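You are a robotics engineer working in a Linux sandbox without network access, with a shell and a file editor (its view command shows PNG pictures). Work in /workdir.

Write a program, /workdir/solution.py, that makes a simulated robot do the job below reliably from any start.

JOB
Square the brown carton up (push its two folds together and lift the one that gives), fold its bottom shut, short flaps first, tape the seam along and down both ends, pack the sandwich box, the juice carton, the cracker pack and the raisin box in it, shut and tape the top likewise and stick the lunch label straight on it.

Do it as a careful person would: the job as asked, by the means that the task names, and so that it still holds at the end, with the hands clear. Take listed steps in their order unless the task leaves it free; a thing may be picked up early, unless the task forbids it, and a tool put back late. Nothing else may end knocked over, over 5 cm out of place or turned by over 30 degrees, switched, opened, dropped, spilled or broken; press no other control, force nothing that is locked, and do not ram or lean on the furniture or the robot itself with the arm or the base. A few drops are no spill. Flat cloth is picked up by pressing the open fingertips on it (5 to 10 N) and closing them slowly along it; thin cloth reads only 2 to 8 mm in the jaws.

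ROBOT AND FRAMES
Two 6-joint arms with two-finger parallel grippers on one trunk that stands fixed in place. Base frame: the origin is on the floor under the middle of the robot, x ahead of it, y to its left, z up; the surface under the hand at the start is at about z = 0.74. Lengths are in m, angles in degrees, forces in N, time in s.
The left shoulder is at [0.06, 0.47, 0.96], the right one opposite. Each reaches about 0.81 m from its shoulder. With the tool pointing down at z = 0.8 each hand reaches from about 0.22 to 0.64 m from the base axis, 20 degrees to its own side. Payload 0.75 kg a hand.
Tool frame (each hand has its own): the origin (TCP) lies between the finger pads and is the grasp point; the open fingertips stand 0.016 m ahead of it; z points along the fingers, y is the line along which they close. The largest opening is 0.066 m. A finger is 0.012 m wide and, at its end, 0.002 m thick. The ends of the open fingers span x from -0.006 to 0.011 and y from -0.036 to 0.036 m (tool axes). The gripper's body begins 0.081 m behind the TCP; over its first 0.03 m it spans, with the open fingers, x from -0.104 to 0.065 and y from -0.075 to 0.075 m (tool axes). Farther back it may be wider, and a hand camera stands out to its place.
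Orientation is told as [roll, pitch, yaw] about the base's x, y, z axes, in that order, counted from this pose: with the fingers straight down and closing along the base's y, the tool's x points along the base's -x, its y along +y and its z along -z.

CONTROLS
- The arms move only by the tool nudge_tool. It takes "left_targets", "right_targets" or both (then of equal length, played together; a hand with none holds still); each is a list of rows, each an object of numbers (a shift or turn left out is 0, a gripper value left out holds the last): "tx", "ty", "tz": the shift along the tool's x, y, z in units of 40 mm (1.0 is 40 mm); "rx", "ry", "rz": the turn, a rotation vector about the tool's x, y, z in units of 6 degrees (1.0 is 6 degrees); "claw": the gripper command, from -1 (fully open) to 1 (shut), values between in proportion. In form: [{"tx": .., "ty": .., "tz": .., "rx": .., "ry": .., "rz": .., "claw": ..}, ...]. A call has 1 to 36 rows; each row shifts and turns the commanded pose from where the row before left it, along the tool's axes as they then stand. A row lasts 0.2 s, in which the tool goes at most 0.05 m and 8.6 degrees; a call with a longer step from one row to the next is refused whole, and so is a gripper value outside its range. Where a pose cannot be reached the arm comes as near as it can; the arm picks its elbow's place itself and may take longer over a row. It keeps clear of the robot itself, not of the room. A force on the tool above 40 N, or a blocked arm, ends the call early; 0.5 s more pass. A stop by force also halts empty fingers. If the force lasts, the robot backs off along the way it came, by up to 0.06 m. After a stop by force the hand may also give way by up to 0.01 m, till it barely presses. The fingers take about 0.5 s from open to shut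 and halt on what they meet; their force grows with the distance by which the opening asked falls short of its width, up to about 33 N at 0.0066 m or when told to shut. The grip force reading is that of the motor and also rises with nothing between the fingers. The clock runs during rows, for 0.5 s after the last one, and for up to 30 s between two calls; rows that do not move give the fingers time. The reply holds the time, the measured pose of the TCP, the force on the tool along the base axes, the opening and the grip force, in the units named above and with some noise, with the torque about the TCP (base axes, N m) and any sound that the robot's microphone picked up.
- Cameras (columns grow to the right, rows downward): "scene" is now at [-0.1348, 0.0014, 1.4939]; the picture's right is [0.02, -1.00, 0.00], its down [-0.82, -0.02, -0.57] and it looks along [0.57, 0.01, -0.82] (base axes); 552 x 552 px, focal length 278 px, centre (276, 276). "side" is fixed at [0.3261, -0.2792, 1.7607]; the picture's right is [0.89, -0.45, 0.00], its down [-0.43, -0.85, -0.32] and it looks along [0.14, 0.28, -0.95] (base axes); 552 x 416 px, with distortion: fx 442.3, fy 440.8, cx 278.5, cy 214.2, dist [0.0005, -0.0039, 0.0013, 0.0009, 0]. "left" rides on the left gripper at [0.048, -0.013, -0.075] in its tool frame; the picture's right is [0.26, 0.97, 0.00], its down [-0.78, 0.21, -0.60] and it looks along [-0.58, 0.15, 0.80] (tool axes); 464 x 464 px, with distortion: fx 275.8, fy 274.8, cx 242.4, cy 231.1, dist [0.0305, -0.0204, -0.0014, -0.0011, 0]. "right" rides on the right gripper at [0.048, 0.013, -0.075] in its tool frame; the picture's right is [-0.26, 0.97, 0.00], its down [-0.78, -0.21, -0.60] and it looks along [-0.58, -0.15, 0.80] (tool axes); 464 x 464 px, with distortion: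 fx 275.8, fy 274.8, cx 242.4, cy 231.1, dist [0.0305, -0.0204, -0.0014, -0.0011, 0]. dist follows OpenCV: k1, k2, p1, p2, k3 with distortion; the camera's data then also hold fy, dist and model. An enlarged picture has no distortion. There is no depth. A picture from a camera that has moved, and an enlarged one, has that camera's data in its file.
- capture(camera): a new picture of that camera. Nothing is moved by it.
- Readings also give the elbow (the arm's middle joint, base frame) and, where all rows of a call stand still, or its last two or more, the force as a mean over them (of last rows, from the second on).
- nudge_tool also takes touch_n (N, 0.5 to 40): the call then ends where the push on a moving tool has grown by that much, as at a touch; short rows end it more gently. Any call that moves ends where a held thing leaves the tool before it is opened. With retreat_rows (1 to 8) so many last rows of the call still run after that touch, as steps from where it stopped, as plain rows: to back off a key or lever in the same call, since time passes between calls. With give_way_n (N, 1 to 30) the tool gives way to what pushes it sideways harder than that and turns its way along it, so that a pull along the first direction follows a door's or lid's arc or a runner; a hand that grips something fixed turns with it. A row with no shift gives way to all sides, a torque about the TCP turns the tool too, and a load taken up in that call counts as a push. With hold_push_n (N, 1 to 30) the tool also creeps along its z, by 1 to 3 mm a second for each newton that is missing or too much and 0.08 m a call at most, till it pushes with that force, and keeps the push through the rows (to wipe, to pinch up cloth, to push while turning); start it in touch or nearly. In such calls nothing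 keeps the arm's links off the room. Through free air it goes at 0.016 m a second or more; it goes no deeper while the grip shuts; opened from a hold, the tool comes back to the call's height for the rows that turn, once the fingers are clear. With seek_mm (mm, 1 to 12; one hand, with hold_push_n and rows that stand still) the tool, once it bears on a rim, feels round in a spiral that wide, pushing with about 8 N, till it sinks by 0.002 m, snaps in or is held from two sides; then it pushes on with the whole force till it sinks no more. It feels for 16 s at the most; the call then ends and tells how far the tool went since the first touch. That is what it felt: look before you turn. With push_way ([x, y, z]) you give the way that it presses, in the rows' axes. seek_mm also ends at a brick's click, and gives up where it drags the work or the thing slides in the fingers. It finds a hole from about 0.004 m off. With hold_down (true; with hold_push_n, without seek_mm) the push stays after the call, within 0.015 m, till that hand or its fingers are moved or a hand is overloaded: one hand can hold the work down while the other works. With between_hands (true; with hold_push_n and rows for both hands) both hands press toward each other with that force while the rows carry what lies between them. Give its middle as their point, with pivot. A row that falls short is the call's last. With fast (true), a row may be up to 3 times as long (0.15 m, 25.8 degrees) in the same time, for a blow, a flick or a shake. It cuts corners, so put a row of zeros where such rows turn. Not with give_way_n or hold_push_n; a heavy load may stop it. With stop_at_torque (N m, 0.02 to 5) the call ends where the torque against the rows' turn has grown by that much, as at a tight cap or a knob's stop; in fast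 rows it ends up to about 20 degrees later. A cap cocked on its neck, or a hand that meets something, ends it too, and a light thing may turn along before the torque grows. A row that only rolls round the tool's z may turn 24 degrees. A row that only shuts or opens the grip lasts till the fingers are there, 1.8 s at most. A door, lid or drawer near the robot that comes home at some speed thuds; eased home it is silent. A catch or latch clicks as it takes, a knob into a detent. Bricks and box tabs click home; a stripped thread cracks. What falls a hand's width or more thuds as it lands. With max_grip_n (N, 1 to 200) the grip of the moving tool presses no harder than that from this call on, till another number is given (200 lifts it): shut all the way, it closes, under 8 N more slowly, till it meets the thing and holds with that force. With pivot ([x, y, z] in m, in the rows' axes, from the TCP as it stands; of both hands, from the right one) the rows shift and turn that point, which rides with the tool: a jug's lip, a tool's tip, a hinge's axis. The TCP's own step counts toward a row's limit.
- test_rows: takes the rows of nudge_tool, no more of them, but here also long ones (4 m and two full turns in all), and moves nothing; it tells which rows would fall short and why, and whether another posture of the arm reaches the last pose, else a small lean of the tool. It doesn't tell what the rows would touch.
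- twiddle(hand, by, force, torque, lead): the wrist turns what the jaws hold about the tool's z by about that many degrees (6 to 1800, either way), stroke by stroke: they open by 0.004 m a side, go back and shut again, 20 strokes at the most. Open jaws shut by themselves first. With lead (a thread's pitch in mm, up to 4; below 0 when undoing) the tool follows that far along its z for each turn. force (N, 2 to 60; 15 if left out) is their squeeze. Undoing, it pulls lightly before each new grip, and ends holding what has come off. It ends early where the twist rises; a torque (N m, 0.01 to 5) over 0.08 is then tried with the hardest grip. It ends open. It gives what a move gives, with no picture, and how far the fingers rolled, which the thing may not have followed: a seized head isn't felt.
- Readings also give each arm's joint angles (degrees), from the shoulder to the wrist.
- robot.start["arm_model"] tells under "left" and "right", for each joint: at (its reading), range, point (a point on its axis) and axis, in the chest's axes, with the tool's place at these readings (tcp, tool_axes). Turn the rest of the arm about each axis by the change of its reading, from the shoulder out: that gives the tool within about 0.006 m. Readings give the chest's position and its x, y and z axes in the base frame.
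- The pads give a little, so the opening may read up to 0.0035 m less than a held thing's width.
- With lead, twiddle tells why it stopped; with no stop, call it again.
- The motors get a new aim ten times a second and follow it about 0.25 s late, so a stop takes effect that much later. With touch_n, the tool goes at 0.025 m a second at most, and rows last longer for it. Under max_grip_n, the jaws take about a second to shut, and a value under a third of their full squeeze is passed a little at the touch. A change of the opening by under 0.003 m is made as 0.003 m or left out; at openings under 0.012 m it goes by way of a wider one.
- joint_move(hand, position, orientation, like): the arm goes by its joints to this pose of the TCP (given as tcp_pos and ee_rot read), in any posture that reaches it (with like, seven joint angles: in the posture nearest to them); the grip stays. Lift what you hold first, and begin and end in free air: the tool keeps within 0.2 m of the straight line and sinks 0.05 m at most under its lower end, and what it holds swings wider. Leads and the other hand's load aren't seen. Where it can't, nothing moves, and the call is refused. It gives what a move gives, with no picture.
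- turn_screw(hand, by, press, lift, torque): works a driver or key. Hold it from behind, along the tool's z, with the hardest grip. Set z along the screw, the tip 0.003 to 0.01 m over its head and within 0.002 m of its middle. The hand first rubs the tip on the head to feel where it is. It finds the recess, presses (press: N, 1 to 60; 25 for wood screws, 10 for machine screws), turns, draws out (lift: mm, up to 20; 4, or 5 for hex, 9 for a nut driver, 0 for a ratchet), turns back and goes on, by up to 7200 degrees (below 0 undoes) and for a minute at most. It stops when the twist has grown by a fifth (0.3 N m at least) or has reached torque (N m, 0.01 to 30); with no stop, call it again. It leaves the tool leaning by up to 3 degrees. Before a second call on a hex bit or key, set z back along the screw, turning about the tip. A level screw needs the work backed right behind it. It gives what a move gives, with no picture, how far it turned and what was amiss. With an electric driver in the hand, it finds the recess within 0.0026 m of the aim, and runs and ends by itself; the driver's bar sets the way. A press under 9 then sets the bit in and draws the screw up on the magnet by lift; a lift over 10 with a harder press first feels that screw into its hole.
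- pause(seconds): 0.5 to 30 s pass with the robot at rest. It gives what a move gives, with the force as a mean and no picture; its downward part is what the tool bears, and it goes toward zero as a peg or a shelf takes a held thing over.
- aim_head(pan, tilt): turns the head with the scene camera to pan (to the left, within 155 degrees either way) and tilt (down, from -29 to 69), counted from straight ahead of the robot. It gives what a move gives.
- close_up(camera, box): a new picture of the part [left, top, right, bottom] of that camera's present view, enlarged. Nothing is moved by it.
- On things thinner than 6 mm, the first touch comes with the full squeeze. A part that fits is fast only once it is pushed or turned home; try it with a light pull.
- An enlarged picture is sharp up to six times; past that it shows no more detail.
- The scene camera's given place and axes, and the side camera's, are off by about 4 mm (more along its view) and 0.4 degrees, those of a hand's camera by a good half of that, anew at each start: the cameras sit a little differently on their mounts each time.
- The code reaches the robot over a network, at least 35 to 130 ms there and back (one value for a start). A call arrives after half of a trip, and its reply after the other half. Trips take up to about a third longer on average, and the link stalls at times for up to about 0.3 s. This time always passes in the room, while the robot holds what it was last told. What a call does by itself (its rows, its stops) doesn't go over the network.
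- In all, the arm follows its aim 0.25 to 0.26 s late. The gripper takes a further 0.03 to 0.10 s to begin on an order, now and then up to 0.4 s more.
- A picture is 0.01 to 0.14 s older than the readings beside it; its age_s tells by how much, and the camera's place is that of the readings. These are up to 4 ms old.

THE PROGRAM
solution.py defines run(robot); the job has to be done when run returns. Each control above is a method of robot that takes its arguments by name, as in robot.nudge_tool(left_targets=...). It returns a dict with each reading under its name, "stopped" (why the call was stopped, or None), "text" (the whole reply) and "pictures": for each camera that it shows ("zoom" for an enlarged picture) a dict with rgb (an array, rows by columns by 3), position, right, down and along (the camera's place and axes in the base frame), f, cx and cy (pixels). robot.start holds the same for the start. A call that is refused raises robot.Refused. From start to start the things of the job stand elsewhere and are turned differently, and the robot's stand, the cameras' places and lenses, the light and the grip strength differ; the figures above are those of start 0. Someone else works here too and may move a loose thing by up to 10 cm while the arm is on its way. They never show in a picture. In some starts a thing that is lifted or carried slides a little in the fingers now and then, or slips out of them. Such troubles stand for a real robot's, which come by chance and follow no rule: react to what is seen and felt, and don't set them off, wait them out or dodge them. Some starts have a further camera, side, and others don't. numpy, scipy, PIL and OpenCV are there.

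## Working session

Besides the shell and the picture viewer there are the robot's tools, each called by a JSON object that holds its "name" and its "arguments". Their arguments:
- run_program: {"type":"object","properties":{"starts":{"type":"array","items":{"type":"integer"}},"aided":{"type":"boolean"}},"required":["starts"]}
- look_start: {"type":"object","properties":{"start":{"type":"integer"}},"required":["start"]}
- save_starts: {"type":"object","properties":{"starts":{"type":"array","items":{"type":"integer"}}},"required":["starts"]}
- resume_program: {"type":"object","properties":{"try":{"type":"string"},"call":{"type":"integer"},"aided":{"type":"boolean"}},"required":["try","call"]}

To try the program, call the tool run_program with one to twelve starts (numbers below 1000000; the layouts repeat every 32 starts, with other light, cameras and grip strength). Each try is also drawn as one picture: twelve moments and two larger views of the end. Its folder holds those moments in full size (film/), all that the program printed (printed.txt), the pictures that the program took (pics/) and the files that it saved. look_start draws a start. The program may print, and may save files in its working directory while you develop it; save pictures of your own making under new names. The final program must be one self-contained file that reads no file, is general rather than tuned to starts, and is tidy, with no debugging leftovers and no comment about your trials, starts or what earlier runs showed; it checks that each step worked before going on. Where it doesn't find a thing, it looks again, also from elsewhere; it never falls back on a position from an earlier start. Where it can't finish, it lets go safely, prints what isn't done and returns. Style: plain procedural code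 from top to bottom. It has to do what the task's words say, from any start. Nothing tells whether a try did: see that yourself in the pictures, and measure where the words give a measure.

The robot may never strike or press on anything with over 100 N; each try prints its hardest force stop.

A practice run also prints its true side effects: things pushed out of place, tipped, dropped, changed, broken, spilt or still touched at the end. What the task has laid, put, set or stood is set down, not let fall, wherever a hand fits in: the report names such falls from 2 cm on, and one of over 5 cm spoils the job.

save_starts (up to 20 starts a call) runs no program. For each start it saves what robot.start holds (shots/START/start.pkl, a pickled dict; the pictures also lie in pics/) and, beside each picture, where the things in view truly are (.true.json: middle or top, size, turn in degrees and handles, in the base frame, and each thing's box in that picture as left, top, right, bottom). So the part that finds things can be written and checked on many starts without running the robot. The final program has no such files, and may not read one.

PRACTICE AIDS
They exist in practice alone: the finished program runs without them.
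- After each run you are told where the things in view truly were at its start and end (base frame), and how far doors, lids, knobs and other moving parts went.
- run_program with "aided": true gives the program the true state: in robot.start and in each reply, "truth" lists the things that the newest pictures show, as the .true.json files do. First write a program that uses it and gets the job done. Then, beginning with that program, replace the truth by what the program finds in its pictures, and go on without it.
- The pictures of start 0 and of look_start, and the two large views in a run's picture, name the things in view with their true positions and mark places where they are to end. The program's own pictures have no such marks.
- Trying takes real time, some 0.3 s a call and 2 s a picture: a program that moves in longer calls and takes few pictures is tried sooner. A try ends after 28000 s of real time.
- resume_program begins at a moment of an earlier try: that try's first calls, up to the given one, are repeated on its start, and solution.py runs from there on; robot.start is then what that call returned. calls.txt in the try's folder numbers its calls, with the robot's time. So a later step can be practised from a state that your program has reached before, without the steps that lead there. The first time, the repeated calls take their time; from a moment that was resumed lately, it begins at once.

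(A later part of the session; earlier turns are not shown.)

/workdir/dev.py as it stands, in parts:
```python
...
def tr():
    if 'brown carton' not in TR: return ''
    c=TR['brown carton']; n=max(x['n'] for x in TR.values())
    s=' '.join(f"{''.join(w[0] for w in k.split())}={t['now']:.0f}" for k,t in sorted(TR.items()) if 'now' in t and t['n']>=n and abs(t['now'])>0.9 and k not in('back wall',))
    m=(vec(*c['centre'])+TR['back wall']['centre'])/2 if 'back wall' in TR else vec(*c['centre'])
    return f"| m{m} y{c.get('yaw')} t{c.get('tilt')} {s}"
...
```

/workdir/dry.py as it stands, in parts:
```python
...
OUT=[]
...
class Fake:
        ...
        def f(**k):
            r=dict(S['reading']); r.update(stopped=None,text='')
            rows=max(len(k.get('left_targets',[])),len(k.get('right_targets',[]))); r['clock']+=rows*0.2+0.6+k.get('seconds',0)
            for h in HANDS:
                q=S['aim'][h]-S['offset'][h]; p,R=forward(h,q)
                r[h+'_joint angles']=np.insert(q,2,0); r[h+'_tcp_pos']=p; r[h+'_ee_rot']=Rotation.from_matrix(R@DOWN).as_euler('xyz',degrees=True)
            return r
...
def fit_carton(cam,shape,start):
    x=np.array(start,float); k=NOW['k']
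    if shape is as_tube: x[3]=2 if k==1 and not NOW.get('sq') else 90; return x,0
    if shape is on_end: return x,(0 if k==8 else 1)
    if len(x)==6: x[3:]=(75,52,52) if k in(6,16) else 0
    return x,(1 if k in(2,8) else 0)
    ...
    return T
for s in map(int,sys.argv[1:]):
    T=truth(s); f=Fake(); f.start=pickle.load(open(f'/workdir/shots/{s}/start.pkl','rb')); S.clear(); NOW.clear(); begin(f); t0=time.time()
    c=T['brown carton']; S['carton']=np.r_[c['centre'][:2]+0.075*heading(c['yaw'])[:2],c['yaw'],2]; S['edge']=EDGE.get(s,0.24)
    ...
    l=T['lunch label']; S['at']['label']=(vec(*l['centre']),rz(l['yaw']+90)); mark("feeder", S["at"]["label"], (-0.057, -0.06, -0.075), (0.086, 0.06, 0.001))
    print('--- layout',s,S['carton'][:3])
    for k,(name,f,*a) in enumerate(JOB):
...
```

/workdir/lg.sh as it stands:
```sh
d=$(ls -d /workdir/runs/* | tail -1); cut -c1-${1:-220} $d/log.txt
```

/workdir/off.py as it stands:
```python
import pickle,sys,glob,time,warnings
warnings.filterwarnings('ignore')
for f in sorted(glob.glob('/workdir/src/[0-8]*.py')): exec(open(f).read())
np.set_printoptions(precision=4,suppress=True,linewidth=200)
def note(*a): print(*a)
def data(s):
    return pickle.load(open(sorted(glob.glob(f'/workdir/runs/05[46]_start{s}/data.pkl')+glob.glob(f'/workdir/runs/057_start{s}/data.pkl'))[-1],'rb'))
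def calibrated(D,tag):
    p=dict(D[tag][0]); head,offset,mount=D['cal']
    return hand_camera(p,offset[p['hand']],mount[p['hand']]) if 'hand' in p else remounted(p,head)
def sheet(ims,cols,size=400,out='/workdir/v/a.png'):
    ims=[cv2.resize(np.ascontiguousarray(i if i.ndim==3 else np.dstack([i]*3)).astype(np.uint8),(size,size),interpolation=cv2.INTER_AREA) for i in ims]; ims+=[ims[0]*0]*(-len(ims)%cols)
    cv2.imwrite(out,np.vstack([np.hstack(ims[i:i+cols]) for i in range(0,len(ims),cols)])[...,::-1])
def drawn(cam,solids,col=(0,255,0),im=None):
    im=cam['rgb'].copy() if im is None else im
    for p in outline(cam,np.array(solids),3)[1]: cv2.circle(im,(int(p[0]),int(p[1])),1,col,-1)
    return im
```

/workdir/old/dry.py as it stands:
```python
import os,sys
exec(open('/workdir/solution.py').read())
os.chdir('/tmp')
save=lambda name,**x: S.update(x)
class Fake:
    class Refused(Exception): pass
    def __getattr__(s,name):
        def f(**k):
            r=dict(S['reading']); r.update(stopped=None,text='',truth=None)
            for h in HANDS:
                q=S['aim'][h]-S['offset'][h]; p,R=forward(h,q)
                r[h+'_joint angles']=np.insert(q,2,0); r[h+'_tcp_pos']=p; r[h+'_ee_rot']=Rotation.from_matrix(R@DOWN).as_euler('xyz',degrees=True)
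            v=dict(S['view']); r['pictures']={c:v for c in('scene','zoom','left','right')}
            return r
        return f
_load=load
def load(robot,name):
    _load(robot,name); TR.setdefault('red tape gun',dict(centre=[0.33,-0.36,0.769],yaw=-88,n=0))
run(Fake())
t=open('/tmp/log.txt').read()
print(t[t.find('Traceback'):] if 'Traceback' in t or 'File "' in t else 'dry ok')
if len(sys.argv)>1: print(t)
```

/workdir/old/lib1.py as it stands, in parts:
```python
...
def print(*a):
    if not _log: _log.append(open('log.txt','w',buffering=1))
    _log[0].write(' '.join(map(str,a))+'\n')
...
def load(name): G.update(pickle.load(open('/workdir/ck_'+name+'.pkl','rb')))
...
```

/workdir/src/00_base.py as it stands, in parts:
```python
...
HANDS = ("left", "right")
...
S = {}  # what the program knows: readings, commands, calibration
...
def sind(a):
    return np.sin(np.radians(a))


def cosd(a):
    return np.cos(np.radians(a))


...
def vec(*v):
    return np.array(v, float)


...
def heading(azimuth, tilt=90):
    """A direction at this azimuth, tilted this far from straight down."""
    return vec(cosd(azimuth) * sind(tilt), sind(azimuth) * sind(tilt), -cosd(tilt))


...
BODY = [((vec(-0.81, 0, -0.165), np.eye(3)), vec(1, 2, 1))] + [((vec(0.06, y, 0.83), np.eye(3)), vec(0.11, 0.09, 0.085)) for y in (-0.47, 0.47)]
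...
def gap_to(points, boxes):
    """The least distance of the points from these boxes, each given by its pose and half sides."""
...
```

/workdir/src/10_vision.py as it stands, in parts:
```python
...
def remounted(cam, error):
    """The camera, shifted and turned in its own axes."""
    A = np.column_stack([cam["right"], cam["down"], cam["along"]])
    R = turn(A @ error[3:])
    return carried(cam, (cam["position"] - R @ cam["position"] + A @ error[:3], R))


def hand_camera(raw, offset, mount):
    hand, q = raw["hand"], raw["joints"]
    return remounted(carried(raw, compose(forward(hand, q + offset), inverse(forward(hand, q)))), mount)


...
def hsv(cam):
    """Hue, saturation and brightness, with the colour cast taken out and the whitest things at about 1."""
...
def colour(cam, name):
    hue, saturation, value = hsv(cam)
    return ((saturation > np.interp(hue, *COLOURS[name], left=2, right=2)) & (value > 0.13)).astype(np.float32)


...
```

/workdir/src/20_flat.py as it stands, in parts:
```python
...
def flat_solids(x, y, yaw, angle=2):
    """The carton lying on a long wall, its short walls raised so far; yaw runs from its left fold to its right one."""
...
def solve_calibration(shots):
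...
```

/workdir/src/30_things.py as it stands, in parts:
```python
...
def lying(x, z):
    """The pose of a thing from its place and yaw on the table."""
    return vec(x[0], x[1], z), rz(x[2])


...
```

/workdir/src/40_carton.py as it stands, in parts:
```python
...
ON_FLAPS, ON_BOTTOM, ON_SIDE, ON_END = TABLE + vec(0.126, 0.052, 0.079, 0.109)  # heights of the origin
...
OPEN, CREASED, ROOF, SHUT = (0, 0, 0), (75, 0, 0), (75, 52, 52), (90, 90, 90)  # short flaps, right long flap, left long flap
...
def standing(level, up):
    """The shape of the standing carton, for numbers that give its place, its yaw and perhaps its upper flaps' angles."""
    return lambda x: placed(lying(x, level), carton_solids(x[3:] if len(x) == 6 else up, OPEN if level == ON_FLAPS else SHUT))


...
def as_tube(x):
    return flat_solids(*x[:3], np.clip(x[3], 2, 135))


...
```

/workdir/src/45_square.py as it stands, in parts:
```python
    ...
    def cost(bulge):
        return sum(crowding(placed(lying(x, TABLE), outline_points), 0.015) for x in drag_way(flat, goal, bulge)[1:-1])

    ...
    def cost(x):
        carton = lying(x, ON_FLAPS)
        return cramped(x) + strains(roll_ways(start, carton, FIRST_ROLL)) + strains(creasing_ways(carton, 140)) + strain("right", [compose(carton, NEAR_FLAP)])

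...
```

{"name": "run_program", "arguments": {"starts": [13], "aided": true}}

```text
start 13: the program ran to its end; ended at 403 s after 177 calls; force stops 0; side effects: none; picture: runs/057_start13/film.png
truly, at the start (base frame, m): brown carton middle [0.434, 0.088, 0.742], turned -79.0 degrees; sandwich box middle [0.519, 0.501, 0.764], turned 3.0 degrees; brown carton inside top [0.391, 0.079, 0.818], turned -79.0 degrees; juice carton middle [0.524, 0.423, 0.763], turned 3.0 degrees; cracker pack middle [0.527, 0.35, 0.758], turned 3.0 degrees; raisin box middle [0.531, 0.28, 0.755], turned 3.0 degrees; lunch label middle [0.506, -0.289, 0.815], turned -84.0 degrees; brown carton back bottom flap middle [0.375, -0.076, 0.751], turned to 0.0 degrees (shut 90.0, open 0.0); brown carton back wall middle [0.462, -0.06, 0.751], turned to 178.0 degrees (shut 90.0, open 0.0); brown carton front bottom flap middle [0.347, 0.071, 0.742], turned to 0.0 degrees (shut 90.0, open 0.0); brown carton left bottom flap middle [0.345, 0.102, 0.748], turned to 0.0 degrees (shut 90.0, open 0.0); brown carton left wall middle [0.429, 0.117, 0.748], turned to 2.0 degrees (shut 90.0, open 0.0); brown carton back top flap middle [0.549, -0.043, 0.751], turned to 0.0 degrees (shut 90.0, open 0.0); brown carton front top flap middle [0.522, 0.104, 0.742], turned to 0.0 degrees (shut 90.0, open 0.0); brown carton left top flap middle [0.512, 0.133, 0.748], turned to 0.0 degrees (shut 90.0, open 0.0); lunch tray middle [0.525, 0.393, 0.745], turned 3.0 degrees
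truly, at the end (base frame, m): brown carton middle [0.262, -0.005, 0.866], turned -89.0 degrees; sandwich box middle [0.519, 0.501, 0.764], turned 3.0 degrees; brown carton inside top [0.339, -0.003, 0.911], turned -89.0 degrees; juice carton middle [0.524, 0.423, 0.763], turned 3.0 degrees; cracker pack middle [0.527, 0.35, 0.758], turned 3.0 degrees; raisin box middle [0.531, 0.28, 0.755], turned 3.0 degrees; lunch label middle [0.506, -0.289, 0.815], turned -84.0 degrees; brown carton right bottom flap middle [0.341, -0.074, 0.919], turned to 81.0 degrees (shut 90.0, open 0.0); brown carton left bottom flap middle [0.336, 0.064, 0.918], turned to 82.8 degrees (shut 90.0, open 0.0); brown carton back bottom flap middle [0.416, -0.005, 0.955], turned to 0.0 degrees (shut 90.0, open 0.0); brown carton front bottom flap middle [0.262, -0.005, 0.955], turned to 0.1 degrees (shut 90.0, open 0.0); brown carton right wall middle [0.341, -0.112, 0.866], turned to 88.5 degrees (shut 90.0, open 0.0); brown carton left wall middle [0.337, 0.102, 0.866], turned to 88.5 degrees (shut 90.0, open 0.0); brown carton back wall middle [0.416, -0.005, 0.866], turned to 91.5 degrees (shut 90.0, open 0.0); brown carton right top flap middle [0.341, -0.112, 0.782], turned to -0.0 degrees (shut 90.0, open 0.0); brown carton left top flap middle [0.337, 0.102, 0.782], turned to -0.0 degrees (shut 90.0, open 0.0)
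truly, parts that move: brown carton back bottom flap turns from 90 (shut) to 0 (open) degrees: 0 at the start, 0 to 0 on the way, 0 at the end; brown carton back wall turns from 90 (shut) to 0 (open) degrees: 178 at the start, 45 to 178 on the way, 91.5 at the end; brown carton front bottom flap turns from 90 (shut) to 0 (open) degrees: 0 at the start, 0 to 0.1 on the way, 0.1 at the end; brown carton left bottom flap turns from 90 (shut) to 0 (open) degrees: 0 at the start, 0 to 137.1 on the way, 82.8 at the end; brown carton left wall turns from 90 (shut) to 0 (open) degrees: 2 at the start, 2 to 135 on the way, 88.5 at the end; brown carton back top flap turns from 90 (shut) to 0 (open) degrees: 0 at the start, 0 to 0.4 on the way, 0.4 at the end; brown carton front top flap turns from 90 (shut) to 0 (open) degrees: 0 at the start, 0 to 1.8 on the way, 1.3 at the end; brown carton left top flap turns from 90 (shut) to 0 (open) degrees: 0 at the start, 0 to 0 on the way, -0 at the end
Stopped, since it does not come out right. Not done: fold the short bottom flaps; turn it for taping; fold the long bottom flaps; tape the bottom; lay it on its end; stand it upright; pack the sandwich box; pack the juice carton; pack the cracker pack; pack the raisin box; fold the short top flaps; turn it for taping; fold the long top flaps; tape the top; stick the label on
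```

```bash
cd /workdir && ./lg.sh 170
```

```text
[0] == 0 get_ready  t=0 cpu=0
[45] calibrated 0.888
[58] == 1 square_up  t=96 cpu=4
[60] seen tube [  0.452   0.008 -80.284 -11.   ] 0.019 | m[0.448 0.014 0.746] y-79.0 t0 
[61] place [0.14] 19.320
[61] place [  0.39    0.015 -84.      0.125] 0.140
[61] place [0. 0.] 0.000
[70] seen tube [  0.401   0.014 -84.    -11.   ] 0.020 | m[0.396 0.019 0.746] y-83.0 t0 
[71] place [0.115] 1.860
[71] place [  0.39    0.015 -84.      0.125] 0.140
[77]   2 | m[0.398 0.018 0.748] y-82.0 t0 lw=3 F [-6. 22. -2.] [  2. -23.  -2.]
[79]   14 | m[0.397 0.019 0.764] y-83.0 t1 lw=15 F [-4. 22. -2.] [  3. -21.  -3.]
[81]   32 | m[0.394 0.028 0.781] y-83.0 t0 lw=30 F [ 6. -0. -9.] [ 0. -5. -5.]
[83]   88 | m[ 0.401 -0.023  0.824] y-83.0 t3 lw=91 rw=91 F [ 1. -0.  2.] [-6. -8.  4.]
[90]   over | m[0.392 0.033 0.796] y-82.0 t0 lw=135 rw=135 F [ 0. -1. -1.] [-3. -4.  6.]
[95] seen tube [  0.409  -0.101 -82.353  89.   ] 0.033 | m[ 0.395 -0.026  0.819] y-82.0 t0 rw=92
[95] == 2 stand_bottom_up  t=176 cpu=6
[96] seen tube [  0.409  -0.101 -82.353  89.   ] 0.033 | m[ 0.395 -0.026  0.819] y-82.0 t0 rw=92
[96] seen on flaps [  0.352  -0.036 -82.353] 0.141 | m[ 0.395 -0.026  0.819] y-82.0 t0 rw=92
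[96] place [  0.345  -0.01  -90.   ] 0.790
[106]   clamped | m[ 0.395 -0.024  0.819] y-82.0 t0 lw=91 rw=91 F [-2. 11. -3.] [ -3. -11.   2.]
[108]   rolled | m[ 0.344 -0.007  0.91 ] y-89.0 t90 lw=90 rw=90 F [-8. 11.  3.] [ 3. -8.  2.]
[110]   down | m[ 0.343 -0.007  0.868] y-89.0 t90 lw=90 rw=90 F [-8. 13.  4.] [ -7. -13.   4.]
[119] seen tube [ 0.446 -0.012  0.25  67.   ] 0.060 | m[ 0.34  -0.006  0.866] y-90.0 t90 lw=90 rw=90
[119] seen on flaps [  0.345  -0.011 -90.   ] 0.037 | m[ 0.34  -0.006  0.866] y-90.0 t90 lw=90 rw=90
[119] == 3 fold_short_flaps  t=221 cpu=8
[120] seen standing [  0.346  -0.01  -90.      1.333  -4.      5.333] 0.020 | m[ 0.34  -0.006  0.866] y-90.0 t90 lw=90 rw=90
[125]   creasing | m[ 0.34  -0.005  0.866] y-89.0 t90 lbf=135 lw=90 rbf=133 rw=90 F [-0. -1.  5.] [0. 2. 4.]
[130] seen standing [  0.351  -0.009 -90.     40.     -6.667   7.333] 0.021 | m[ 0.341 -0.005  0.866] y-89.0 t90 lbf=82 lw=90 rbf=80 rw=90
[135]   creasing | m[ 0.341 -0.005  0.866] y-89.0 t90 lbf=137 lw=89 rbf=134 rw=89 F [-1. -0.  4.] [0. 1. 3.]
[140] seen standing [  0.348  -0.009 -89.5    40.     -4.667   5.333] 0.019 | m[ 0.341 -0.005  0.866] y-89.0 t90 lbf=83 lw=89 rbf=81 rw=89
[145]   creasing | m[ 0.34  -0.005  0.866] y-89.0 t90 lbf=136 lw=89 rbf=134 rw=89 F [-1. -0.  3.] [1. 1. 4.]
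[150] seen standing [  0.348  -0.009 -89.75   40.     -4.667   6.   ] 0.018 | m[ 0.34  -0.005  0.866] y-89.0 t90 lbf=83 lw=89 rbf=81 rw=89
[155]   creasing | m[ 0.34  -0.005  0.866] y-89.0 t90 lbf=136 lw=89 rbf=132 rw=89 F [ 0. -0.  3.] [0. 0. 3.]
[160] seen standing [  0.35   -0.009 -90.     40.     -5.333   6.667] 0.022 | m[ 0.34  -0.005  0.866] y-89.0 t90 lbf=83 lw=89 rbf=81 rw=89
[165]   creasing | m[ 0.34  -0.005  0.866] y-89.0 t90 lbf=136 lw=89 rbf=134 rw=89 F [-0. -0.  3.] [0. 1. 4.]
[170] seen standing [  0.347  -0.009 -89.5    40.     -4.      5.333] 0.020 | m[ 0.34  -0.005  0.866] y-89.0 t90 lbf=83 lw=89 rbf=81 rw=89
[175]   creasing | m[ 0.339 -0.005  0.866] y-89.0 t90 lbf=135 lw=88 rbf=133 rw=88 F [ 1. -1.  3.] [0. 1. 5.]
[177] == end t=403 cpu=10
```

```bash
cd /workdir && ls runs/057_start13/pics | head -70 | tr '\n' ' ' && cat >> off.py <<'EOF'
import functools
@functools.lru_cache(None)
def rec(run): return pickle.load(open(f'/workdir/runs/{run}/rec.pkl','rb'))
def pic(run,n,cal=True):
    _,pics,(head,offset,mount)=rec(run); p,t,q=pics[n]; p=dict(p); k=sorted(pics).index(n)
    files=[f for f in sorted(glob.glob(f'/workdir/runs/{run}/pics/*.png')) if '/000_' not in f]
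    assert len(files)==len(pics),(len(files),len(pics))
    p['rgb']=cv2.imread(files[k])[...,::-1].copy(); c=p['cam']
    if cal: p=hand_camera(dict(p,hand=c,joints=q[c]),offset[c],mount[c]) if c in HANDS else remounted(p,head)
    p['T']={x['name'].replace('brown carton ',''):x for x in (t['things'] if isinstance(t,dict) else t or [])}
    return p
EOF
python3 -c "
exec(open('off.py').read())
r=rec('057_start13'); print(sorted(r[1]), r[2])"
```

```text
000_left.json 000_left.png 000_right.json 000_right.png 000_scene.json 000_scene.png 000_side.json 000_side.png 007_scene.json 007_scene.png 008_zoom.json 008_zoom.png 010_left.json 010_left.png 013_left.json 013_left.png 015_left.json 015_left.png 019_left.json 019_left.png 022_left.json 022_left.png 027_left.json 027_left.png 032_zoom.json 032_zoom.png 035_right.json 035_right.png 038_right.json 038_right.png 040_right.json 040_right.png 044_right.json 044_right.png 047_right.json 047_right.png 052_right.json 052_right.png 057_zoom.json 057_zoom.png 058_zoom.json 058_zoom.png 060_zoom.json 060_zoom.png 061_zoom.json 061_zoom.png 062_zoom.json 062_zoom.png 063_zoom.json 063_zoom.png 065_left.json 065_left.png 066_zoom.json 066_zoom.png 067_zoom.json 067_zoom.png 068_zoom.json 068_zoom.png 069_zoom.json 069_zoom.png 070_zoom.json 070_zoom.png 071_zoom.json 071_zoom.png 074_zoom.json 074_zoom.png 075_zoom.json 075_zoom.png 087_zoom.json 087_zoom.png [6, 7, 9, 11, 13, 16, 18, 22, 26, 28, 30, 32, 35, 37, 41, 45, 46, 47, 48, 49, 50, 52, 53, 54, 55, 56, 57, 58, 60, 61, 70, 71, 77, 79, 81, 83, 90, 95, 96, 106, 108, 110, 119, 120, 125, 130, 135, 140, 145, 150, 155, 160, 165, 170, 175] (array([ 0.0007, -0.0031, -0.0015,  0.5623,  0.1031,  0.0287]), {'left': array([-0.8809, -0.2694, -0.283 ,  4.091 , -0.5953, -1.3136]), 'right':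 array([-0.4641,  0.3172, -0.1481, -1.4905,  2.0541, -2.2949])}, {'left': array([-0.0014,  0.0001, -0.0017, -0.0198,  0.0135,  0.0405]), 'right': array([-0.001 ,  0.0004, -0.0002,  0.0694, -0.0773, -0.0639])})
```

```bash
cd /workdir && cat > t1.py <<'EOF'
exec(open('off.py').read())
R='057_start13'; ims=[]
c=pic(R,120); x=(0.340,-0.006,-89.5,0,0,0); ims+=[drawn(c,standing(ON_FLAPS,OPEN)(vec(*x))),colour(c,'card')*200+(hsv(c)[2]>0.3)*50]
c=pic(R,130); x=(0.341,-0.005,-89,80,0,0); ims+=[drawn(c,standing(ON_FLAPS,OPEN)(vec(*x)))]
c=pic(R,95); ims+=[drawn(c,as_tube(vec(0.395+0.075*cosd(-82),-0.026+0.075*sind(-82),-82,91)))]
sheet(ims,2,600)
EOF
python3 t1.py
```

```text
(no output)
```

View /workdir/v/a.png

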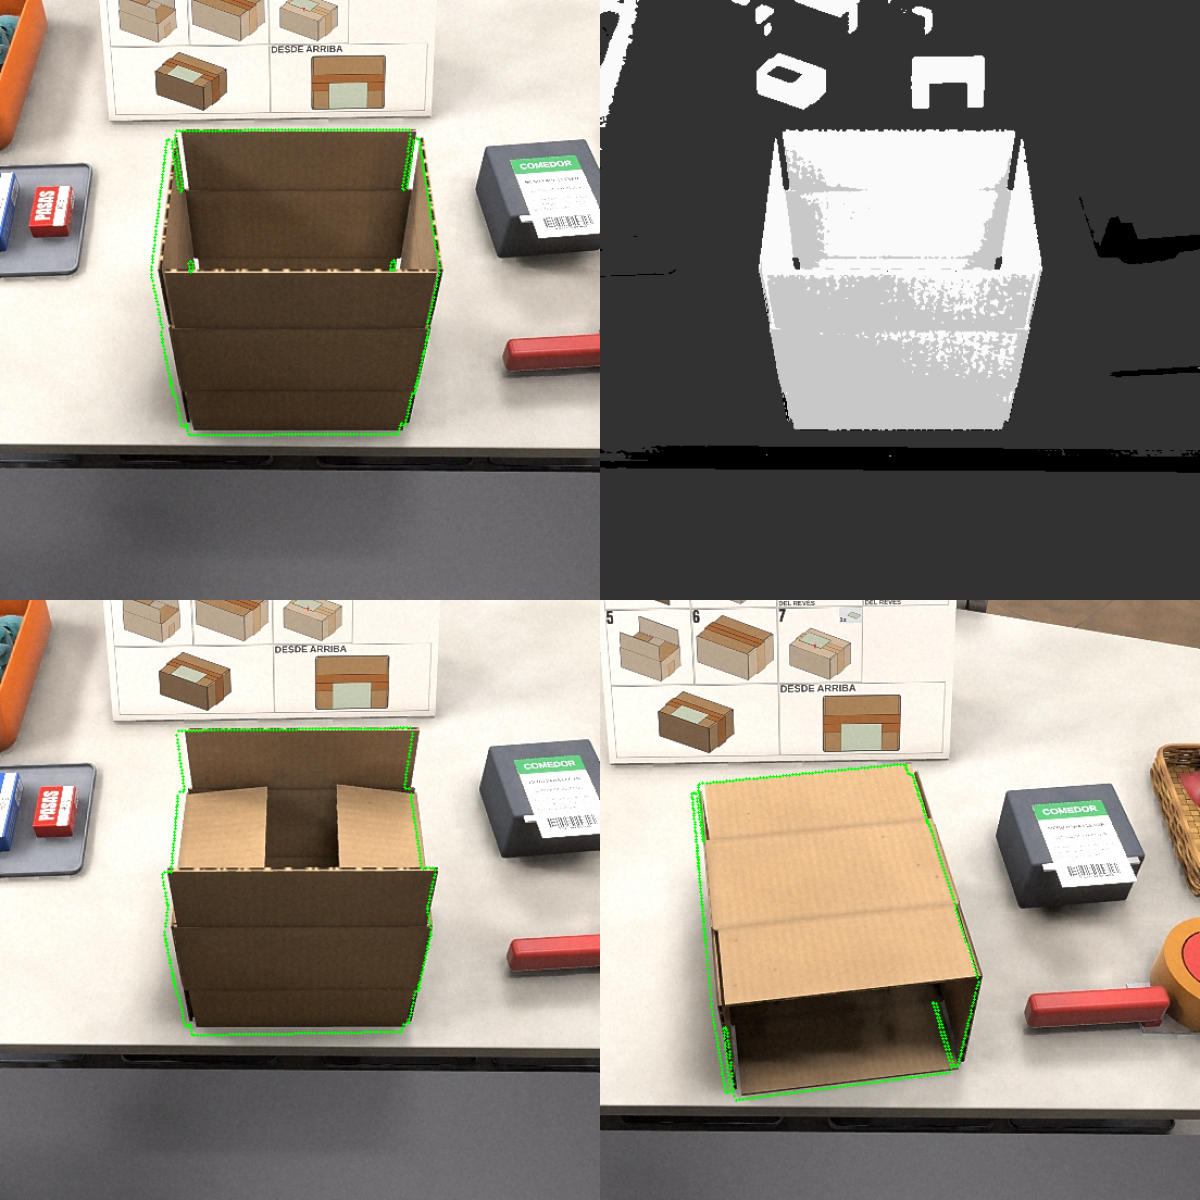

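```bash
cd /workdir && cat > t1.py <<'EOF'
exec(open('off.py').read())
s,t=pickle.load(open('ck/cal13.pkl','rb')); print(s['head'],s['offset'],s['mount'])
D=data(0); print(D.keys()); print(type(D['shots']) if 'shots' in D else '')
EOF
python3 t1.py; cat old/exp.py | head -40 | cut -c1-220
```

```text
[ 0.0006 -0.0029 -0.0012  0.5265  0.0811  0.0041] {'left': array([-0.8375, -0.2355, -0.2553,  4.1099, -0.5727, -1.2658]), 'right': array([-0.2998,  0.304 , -0.0321, -1.5669,  1.9155, -2.303 ])} {'left': array([-0.0015,  0.0004, -0.0026, -0.0514,  0.0056,  0.0343]), 'right': array([-0.0015,  0.0001, -0.0009,  0.0559, -0.0635, -0.0485])}
dict_keys(['shots', 'cal', 'all', 'left', 'right', 'tray', 'gun', 'label', 'sandwich box 9', 'sandwich box 3', 'juice carton 9', 'juice carton 3', 'cracker pack 9', 'cracker pack 3', 'raisin box 9', 'raisin box 3', 'label 5', 'gun 8', 'gun 3', 'held 2', 'held cam', 'held 1', 'held 3', 'gun after'])
<class 'dict'>
def frame():
    c=TR['brown carton']; u=heading(c['yaw']); return vec(c['centre'][0],c['centre'][1],TABLE),u,np.cross(Z,u)

def clamp_pose(hand,c,u,half,rho,beta=9):
    s=-SIDE[hand]; r=turn(-u*rho)@Z; z=s*u*cosd(beta)-r*sind(beta)
    return tip_at(c-s*u*half,axes(z,x=-r))
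def ready(way):
    for h in HANDS:
        q,sc=ease(h,way[h]); audit(h,way[h],q,round(sc)); travel(h,q)
def roll(c0,u0,c1,u1,half,r0,r1,grasp,top):
    def P(h,t,gap=0,z=None):
        c=c0+(c1-c0)*t; u=unit(u0+(u1-u0)*t); r=r0+(r1-r0)*t
        if z is not None: c[2]=z
        return clamp_pose(h,c+turn(-u*(r-r0))@grasp,u,half+gap,r)
    way={h:[P(h,t,0,top) for t in np.linspace(0,1,10)] for h in HANDS}
    ready({h:[shifted(P(h,0,0.025),0.12*Z),P(h,0,0.02)]+way[h] for h in HANDS})
    move(*[P(h,0,0.015) for h in HANDS],grip={h:0.066 for h in HANDS})
    move(*[P(h,0) for h in HANDS],speed=0.04); move(*[P(h,0) for h in HANDS],push={'left':10*u0,'right':-10*u0},least=3); look(c0,0.26,'clamped',False)
    move(*[way[h] for h in HANDS],speed=0.08,push={'left':10*u1,'right':-10*u1}); st(); look(c0,0.26,'rolled',False)
    move(*[P(h,1) for h in HANDS],speed=0.05); look(c0,0.26,'down',False)
    move(*[P(h,1,0.02) for h in HANDS],push={h:0*Z for h in HANDS},speed=0.06)
    move(*[shifted(P(h,1,0.04),0.15*Z) for h in HANDS])



def ready1(h,way,**k):
    q,sc=ease(h,way); audit(h,way,q,round(sc)); travel(h,q,**k)
def box():
    a,b=TR['brown carton'],TR['back wall']; u=heading(a['yaw']); w=np.cross(Z,u); c=(vec(*a['centre'])+b['centre'])/2; c[2]=TABLE+0.177; return c,u,w
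def edge_pose(c,w,a,up,back=0.014):
    t=np.interp(a,(30,70,88),(91,76,66)); R=axes(-w*sind(t)-Z*cosd(t),x=up*Z)
    p=c+0.075*w+0.076*(Z*cosd(a)-w*sind(a))+0.004*(w*cosd(a)+Z*sind(a))
    return p-R@vec(-up*(0.006+0.257*back),0,0.016-back),R
def ruler(c,u,a,b,z=0.0):
    w=np.cross(Z,u); R=axes(-w*sind(73)-Z*cosd(73),x=Z)
    return c+a*u+b*w+(0.003+z)*Z-R@vec(-0.006,0,0.016),R
def held_now():
    g=TR['red tape gun']; p,R=pose_of('right'); t=g['tilt']; Rg=rz(g['yaw'])@ry(t)
    return compose(inverse((p,R)),(vec(*g['centre']),Rg))
def fr(p,u,n): return (np.array(p,float),np.column_stack([u,np.cross(n,u),n]))
```

```bash
cd /workdir && cat > t1.py <<'EOF'
exec(open('off.py').read())
note=lambda *a:None
for s in (0,1,34,3,4,5,6,7,8,9,10,11,12,14):
    D=data(s); T=D['label'][1]; c=T['brown carton']; tr=np.r_[c['centre'][:2]+0.075*heading(c['yaw'])[:2],c['yaw']]
    S.update(offset={},mount={},aim={h:np.zeros(6) for h in HANDS}); solve_calibration(D['shots'])
    raw=D['shots']['right'][1]; cam=remounted(raw,S['head'])
    x,miss=fit_carton(cam,lambda x:flat_solids(*x),S['carton'][:3])
    print(s,((S['carton'][:3]-tr)*(1000,1000,1)).round(1),((x-tr)*(1000,1000,1)).round(1),round(miss,3),(S['head']*(1e3,1e3,1e3,1,1,1)).round(2),tr.round(2))
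EOF
python3 t1.py
```

```text
0 [ 1.6 -2.7 -0.5] [ 2.6 -1.2 -0.5] 0.015 [ 0.21  0.08 -1.97  0.23  0.18  0.21] [   0.43   -0.15 -106.  ]
1 [ 2. -3. -0.] [ 3.5 -3.  -0.3] 0.015 [ 1.01 -0.56  0.26  0.38  0.13  0.45] [  0.42   0.02 -73.  ]
34 [ 1.6 -1.8 -0.6] [47.1 -3.8  8.4] 0.18 [ 1.22 -2.11  1.16  0.36  0.23 -0.18] [   0.3    -0.06 -100.  ]
3 [ 1.3 -0.6 -0. ] [ 3.8 -0.6 -0.3] 0.014 [-0.15 -0.06  4.72  0.14  0.06  0.29] [  0.4    0.06 -83.  ]
4 [ 5.2  2.1 -0.2] [ 8.2  2.1 -1. ] 0.028 [ 0.26 -3.55 -2.25  0.64  0.07 -0.09] [  0.46   0.01 -88.  ]
5 [-5.3  0.9 -0.8] [43.7 -1.6 22.2] 0.221 [-0.5   2.32 -1.47 -0.5   0.03 -0.  ] [   0.3    -0.12 -115.  ]
6 [ 3.9 -2.   0. ] [ 4.4 -1.5 -0.2] 0.016 [-2.04  0.33  0.53  0.25 -0.26  0.  ] [   0.44   -0.13 -111.  ]
7 [-3.5 -3.7 -0.6] [-1.  -2.7 -0.6] 0.017 [ 1.13  1.05 -0.48  0.01  0.19  0.04] [  0.42  -0.09 -67.  ]
8 [ 4.6 -0.8  0.4] [ 6.1 -0.8  0.4] 0.021 [ 0.73 -0.02 -0.6   0.23  0.3  -0.09] [   0.44   -0.05 -108.  ]
9 [-4.6 -3.6 -0.1] [-2.6 -4.6 -0.6] 0.031 [ 0.92 -0.58 -3.73  0.31  0.24 -0.02] [   0.41   -0.1  -103.  ]
10 [ 5.3  2.4 -0.1] [ 6.8  2.4 -0.1] 0.019 [-0.21  0.72 -0.11  0.02 -0.11 -0.08] [  0.52  -0.13 -73.  ]
11 [ 1.2 -1.4 -0.6] [55.7 -3.9 22.4] 0.231 [-0.95 -0.74 -1.02  0.06 -0.04  0.08] [   0.29   -0.05 -114.  ]
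12 [4.7 0.3 0.3] [ 6.2 -0.7  0.3] 0.028 [-1.44  0.49  0.43  0.1  -0.2  -0.07] [  0.43   0.02 -92.  ]
14 [ 7.9  0.6 -0.5] [ 7.9 -1.4 -0.5] 0.049 [ 0.59 -1.57 -0.47  0.3   0.18  0.24] [   0.36   -0.11 -112.  ]
```

```bash
cd /workdir && python3 - <<'EOF'
s=open('dry.py').read()
a,b=s.split("for s in map(int,sys.argv[1:]):\n")
setup,rest=b.split("    print('--- layout'")
open('drylib.py','w').write(a+"def setup(s):\n"+setup.replace("; t0=time.time()",""))
open('dry.py','w').write("exec(open('/workdir/drylib.py').read())\nfor s in map(int,sys.argv[1:]):\n    setup(s); t0=time.time()\n    print('--- layout'"+rest)
EOF
cat > t1.py <<'EOF'
exec(open('/workdir/drylib.py').read())
W,H=500,250; im=np.full((H*4,W*4,3),255,np.uint8); sc=430
for s in range(16):
    setup(s); ox,oy=(s%4)*W,(s//4)*H
    def px(p): return (int(ox+W/2-p[1]*sc),int(oy+H-(p[0]-0.15)*sc))
    def rect(pose,half,col): cv2.polylines(im,[np.array([px(pose[0]+pose[1]@(half*(i,j,0))) for i,j in((1,1),(1,-1),(-1,-1),(-1,1))])],True,col,1)
    for n,(p,h) in S['things'].items(): rect(p,h,(0,0,255) if 'gun' in n else (0,150,0) if n=='feeder' else (120,120,120))
    rect(lying(S['carton'],0),vec(0.18,0.1275,0),(0,100,200))
    cv2.line(im,px((S['edge'],0.5)),px((S['edge'],-0.5)),(200,200,0))
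    for xx in(0.3,0.4,0.5,0.6): cv2.line(im,px((xx,0.01)),px((xx,-0.01)),(0,0,0))
    for yy in(-0.3,-0.2,-0.1,0,0.1,0.2,0.3): cv2.line(im,px((0.16,yy)),px((0.18,yy)),(0,0,0))
    cv2.putText(im,str(s),(ox+5,oy+20),0,0.6,(0,0,0)); cv2.rectangle(im,(ox,oy),(ox+W,oy+H),(200,200,200))
cv2.imwrite('v/a.png',cv2.resize(im,None,fx=0.8,fy=0.8,interpolation=cv2.INTER_AREA))
EOF
python3 t1.py
```

```text
(no output)
```

View /workdir/v/a.png

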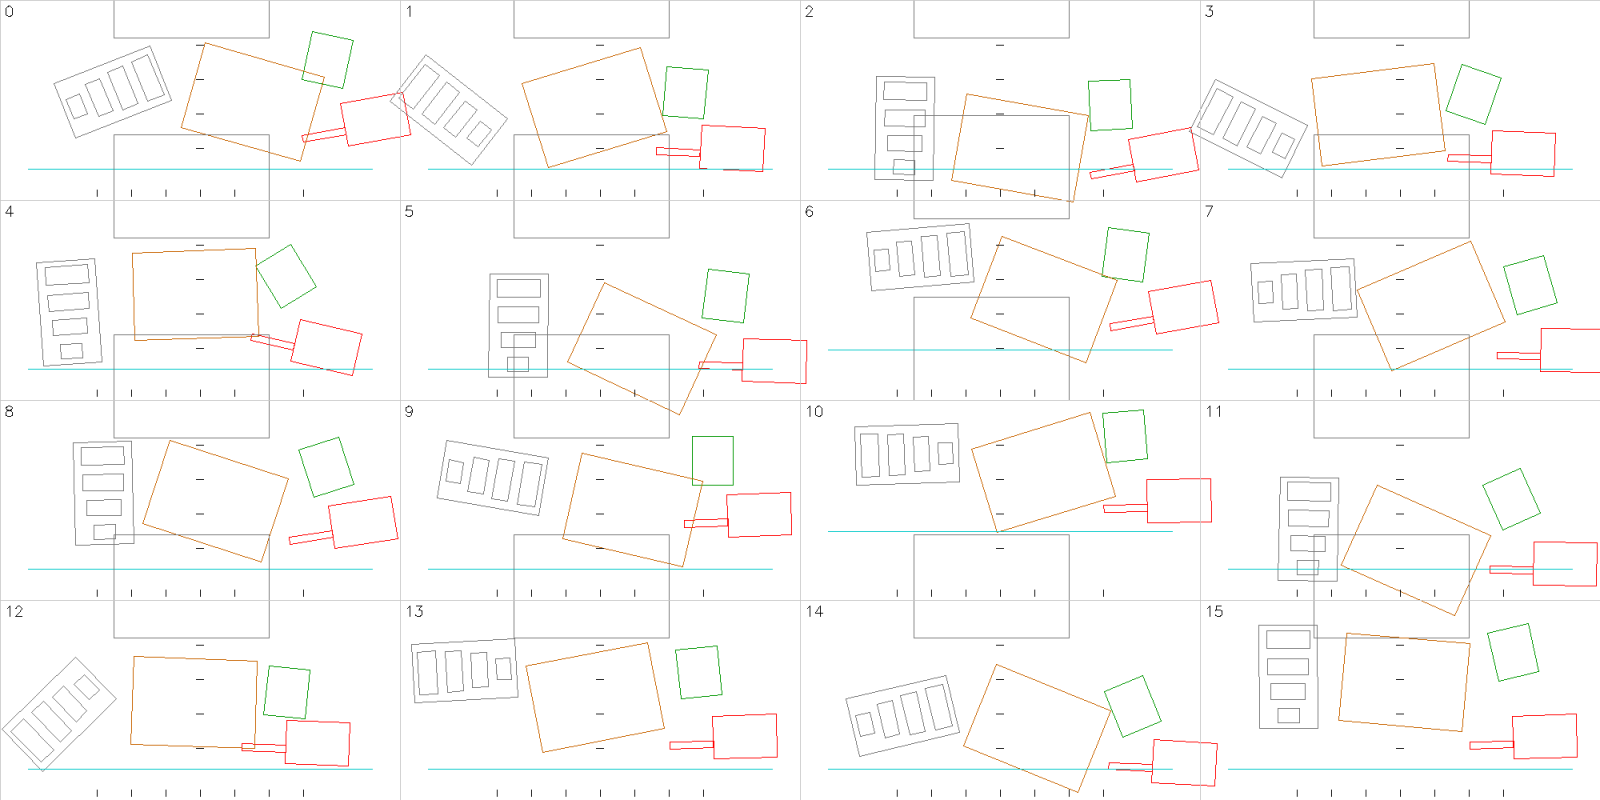

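```bash
cd /workdir && cat >> drylib.py <<'EOF'
def explain(cost,x):
    global lack
    L=[]; l0=lack
    def lack(room,wanted):
        v=l0(room,wanted)
        if v>0.5:
            fs=[f for f in traceback.extract_stack()[:-1] if '/src/' in f.filename and f.name not in('strains','<genexpr>')]
            fr=sys._getframe(1); loc=fr.f_locals; what=''
            if fr.f_code.co_name=='crowding':
                what=min(list(S['things'].items())+[('body',b) for b in BODY],key=lambda nb:gap_to(loc['points'],[nb[1]]) if nb[0]!='carton' else 1)[0]; loc=fr.f_back.f_locals
            elif fr.f_code.co_name=='strain': what='stretch' if wanted==0.015 else 'ease'
            L.append(f"{fs[0].name[:6]}:{fs[0].lineno} {loc.get('hand','')[:1]} {what} {room*1000:.0f}")
        return v
    cost(x); lack=l0
    return L
_bp=best_place
def best_place(cost,wish,steps):
    x=_bp(cost,wish,steps)
    if len(x)>1:
        e=explain(cost,x)
        if e: OUT.append('{'+', '.join(e)+'}')
    else: OUT.pop()
    return x
EOF
python3 dry.py 0 2 3 7 10 14 | sed 's/  */ /g' | grep -e '{' -e layout | sed 's/again.*//' | cut -c1-330
```

```text
--- layout 0 [ 0.434 -0.154 -106. ]
1 [ 0.38 0. -84. 0.12] 25.29 ; {square:121 sandwich box -10} ; [0.037 0. ] 17.23 ; {square:124 feeder -6, square:124 feeder 6, square:124 tray -5, square:124 tray -5, square:124 tray -5} ; 
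4 [ 0.355 -0.065 -25. ] 16.48 ; {turn_f:67 l stretch -0, turn_f:67 r stretch -12, turn_f:67 r body -6}
7 [ 0.425 -0.01 -10. ] 6.69 ; {lay_on:223 r body -6}
8 [ 0.325 0.005 -117. ] 2.41 ; {stand_:247 l stretch 3}
14 [ 0.35 -0.05 -26.5 ] 3.38 ; {turn_f:67 2}
--- layout 2 [ 0.301 -0.058 -100. ]
1 [ 0.34 0.045 -94.5 0.12 ] 21.67 ; {square:121 tray -5, square:121 l tray -3} ; [ 0.086 -0.03 ] 4.85 ; {square:124 body 6, square:124 tray -5} ; 
4 [ 0.355 -0.065 -25. ] 16.48 ; {turn_f:67 l stretch -0, turn_f:67 r stretch -12, turn_f:67 r body -6}
7 [ 0.425 0. -10. ] 6.69 ; {lay_on:223 r body -6}
14 [ 0.35 -0.05 -26.5 ] 3.38 ; {turn_f:67 2}
--- layout 3 [ 0.398 0.064 -83. ]
1 [ 0.4 0.06 -102. 0.14] 2.07 ; {square:121 r stretch 4} ; [0.007 0.004] 0.0 ; 
2 [ 0.36 -0.005 -90. ] 3.9 ; {stand_:183 r feeder 0}
4 [ 0.33 -0.045 -26.5 ] 36.72 ; {turn_f:67 feeder 3, turn_f:67 r stretch -8, turn_f:67 r body -24}
7 [ 0.425 0. -10. ] 19.45 ; {lay_on:223 r body -24}
14 [ 0.335 -0.02 -26.5 ] 9.82 ; {turn_f:67 feeder 10, turn_f:67 r stretch 0, turn_f:67 1}
--- layout 7 [ 0.423 -0.091 -67. ]
1 [ 0.38 -0.005 -84. 0.105] 25.24 ; {square:121 sandwich box -10} ; [ 0.007 -0.06 ] 4.03 ; {square:124 tray -5} ; 
4 [ 0.355 -0.065 -25. ] 16.48 ; {turn_f:67 l stretch -0, turn_f:67 r stretch -12, turn_f:67 r body -6}
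7 [ 0.425 0. -10. ] 6.69 ; {lay_on:223 r body -6}
14 [ 0.35 -0.05 -26.5 ] 3.38 ; {turn_f:67 2}
--- layout 10 [ 0.52 -0.127 -73. ]
1 [ 0.425 0. -90. 0.12 ] 16.0 ; {square:121 tray -5} ; [ 0.068 -0.037] 5.97 ; {square:124 feeder 6, square:124 tray 4, square:124 tray -5} ; 
4 [ 0.425 -0.045 -28. ] 138.03 ; {turn_f:67 -21, turn_f:67 l stretch -17, turn_f:67 r stretch -2, turn_f:67 r stretch -1, turn_f:67 l stretch -46, turn_f:67 r stretch -62}
8 [ 0.405 0.025 -121.5 ] 49.33 ; {stand_:247 l stretch -16, stand_:247 l stretch 6, stand_:247 l stretch -3, stand_:247 -12, stand_:247 l stretch 8, stand_:247 r stretch -39}
14 [ 0.43 -0.035 -25. ] 77.84 ; {turn_f:67 -19, turn_f:67 l stretch -3, turn_f:67 l stretch -33, turn_f:67 r stretch -42}
--- layout 14 [ 0.358 -0.109 -112. ]
1 [ 0.385 0.025 -94.5 0.13 ] 37.59 ; {square:121 sandwich box -10, square:121 l sandwich box -15} ; [ 0.022 -0.03 ] 11.92 ; {square:124 feeder 2, square:124 feeder 7, square:124 tray 2, square:124 tray -5, square:124 tray -5} ; 
4 [ 0.355 -0.065 -25. ] 16.48 ; {turn_f:67 l stretch -0, turn_f:67 r stretch -12, turn_f:67 r body -6}
7 [ 0.425 0. -10. ] 6.69 ; {lay_on:223 r body -6}
8 [ 0.315 0.005 -111. ] 4.3 ; {stand_:247 l stretch 3, stand_:247 tray 12}
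14 [ 0.35 -0.05 -26.5 ] 3.38 ; {turn_f:67 2}
```

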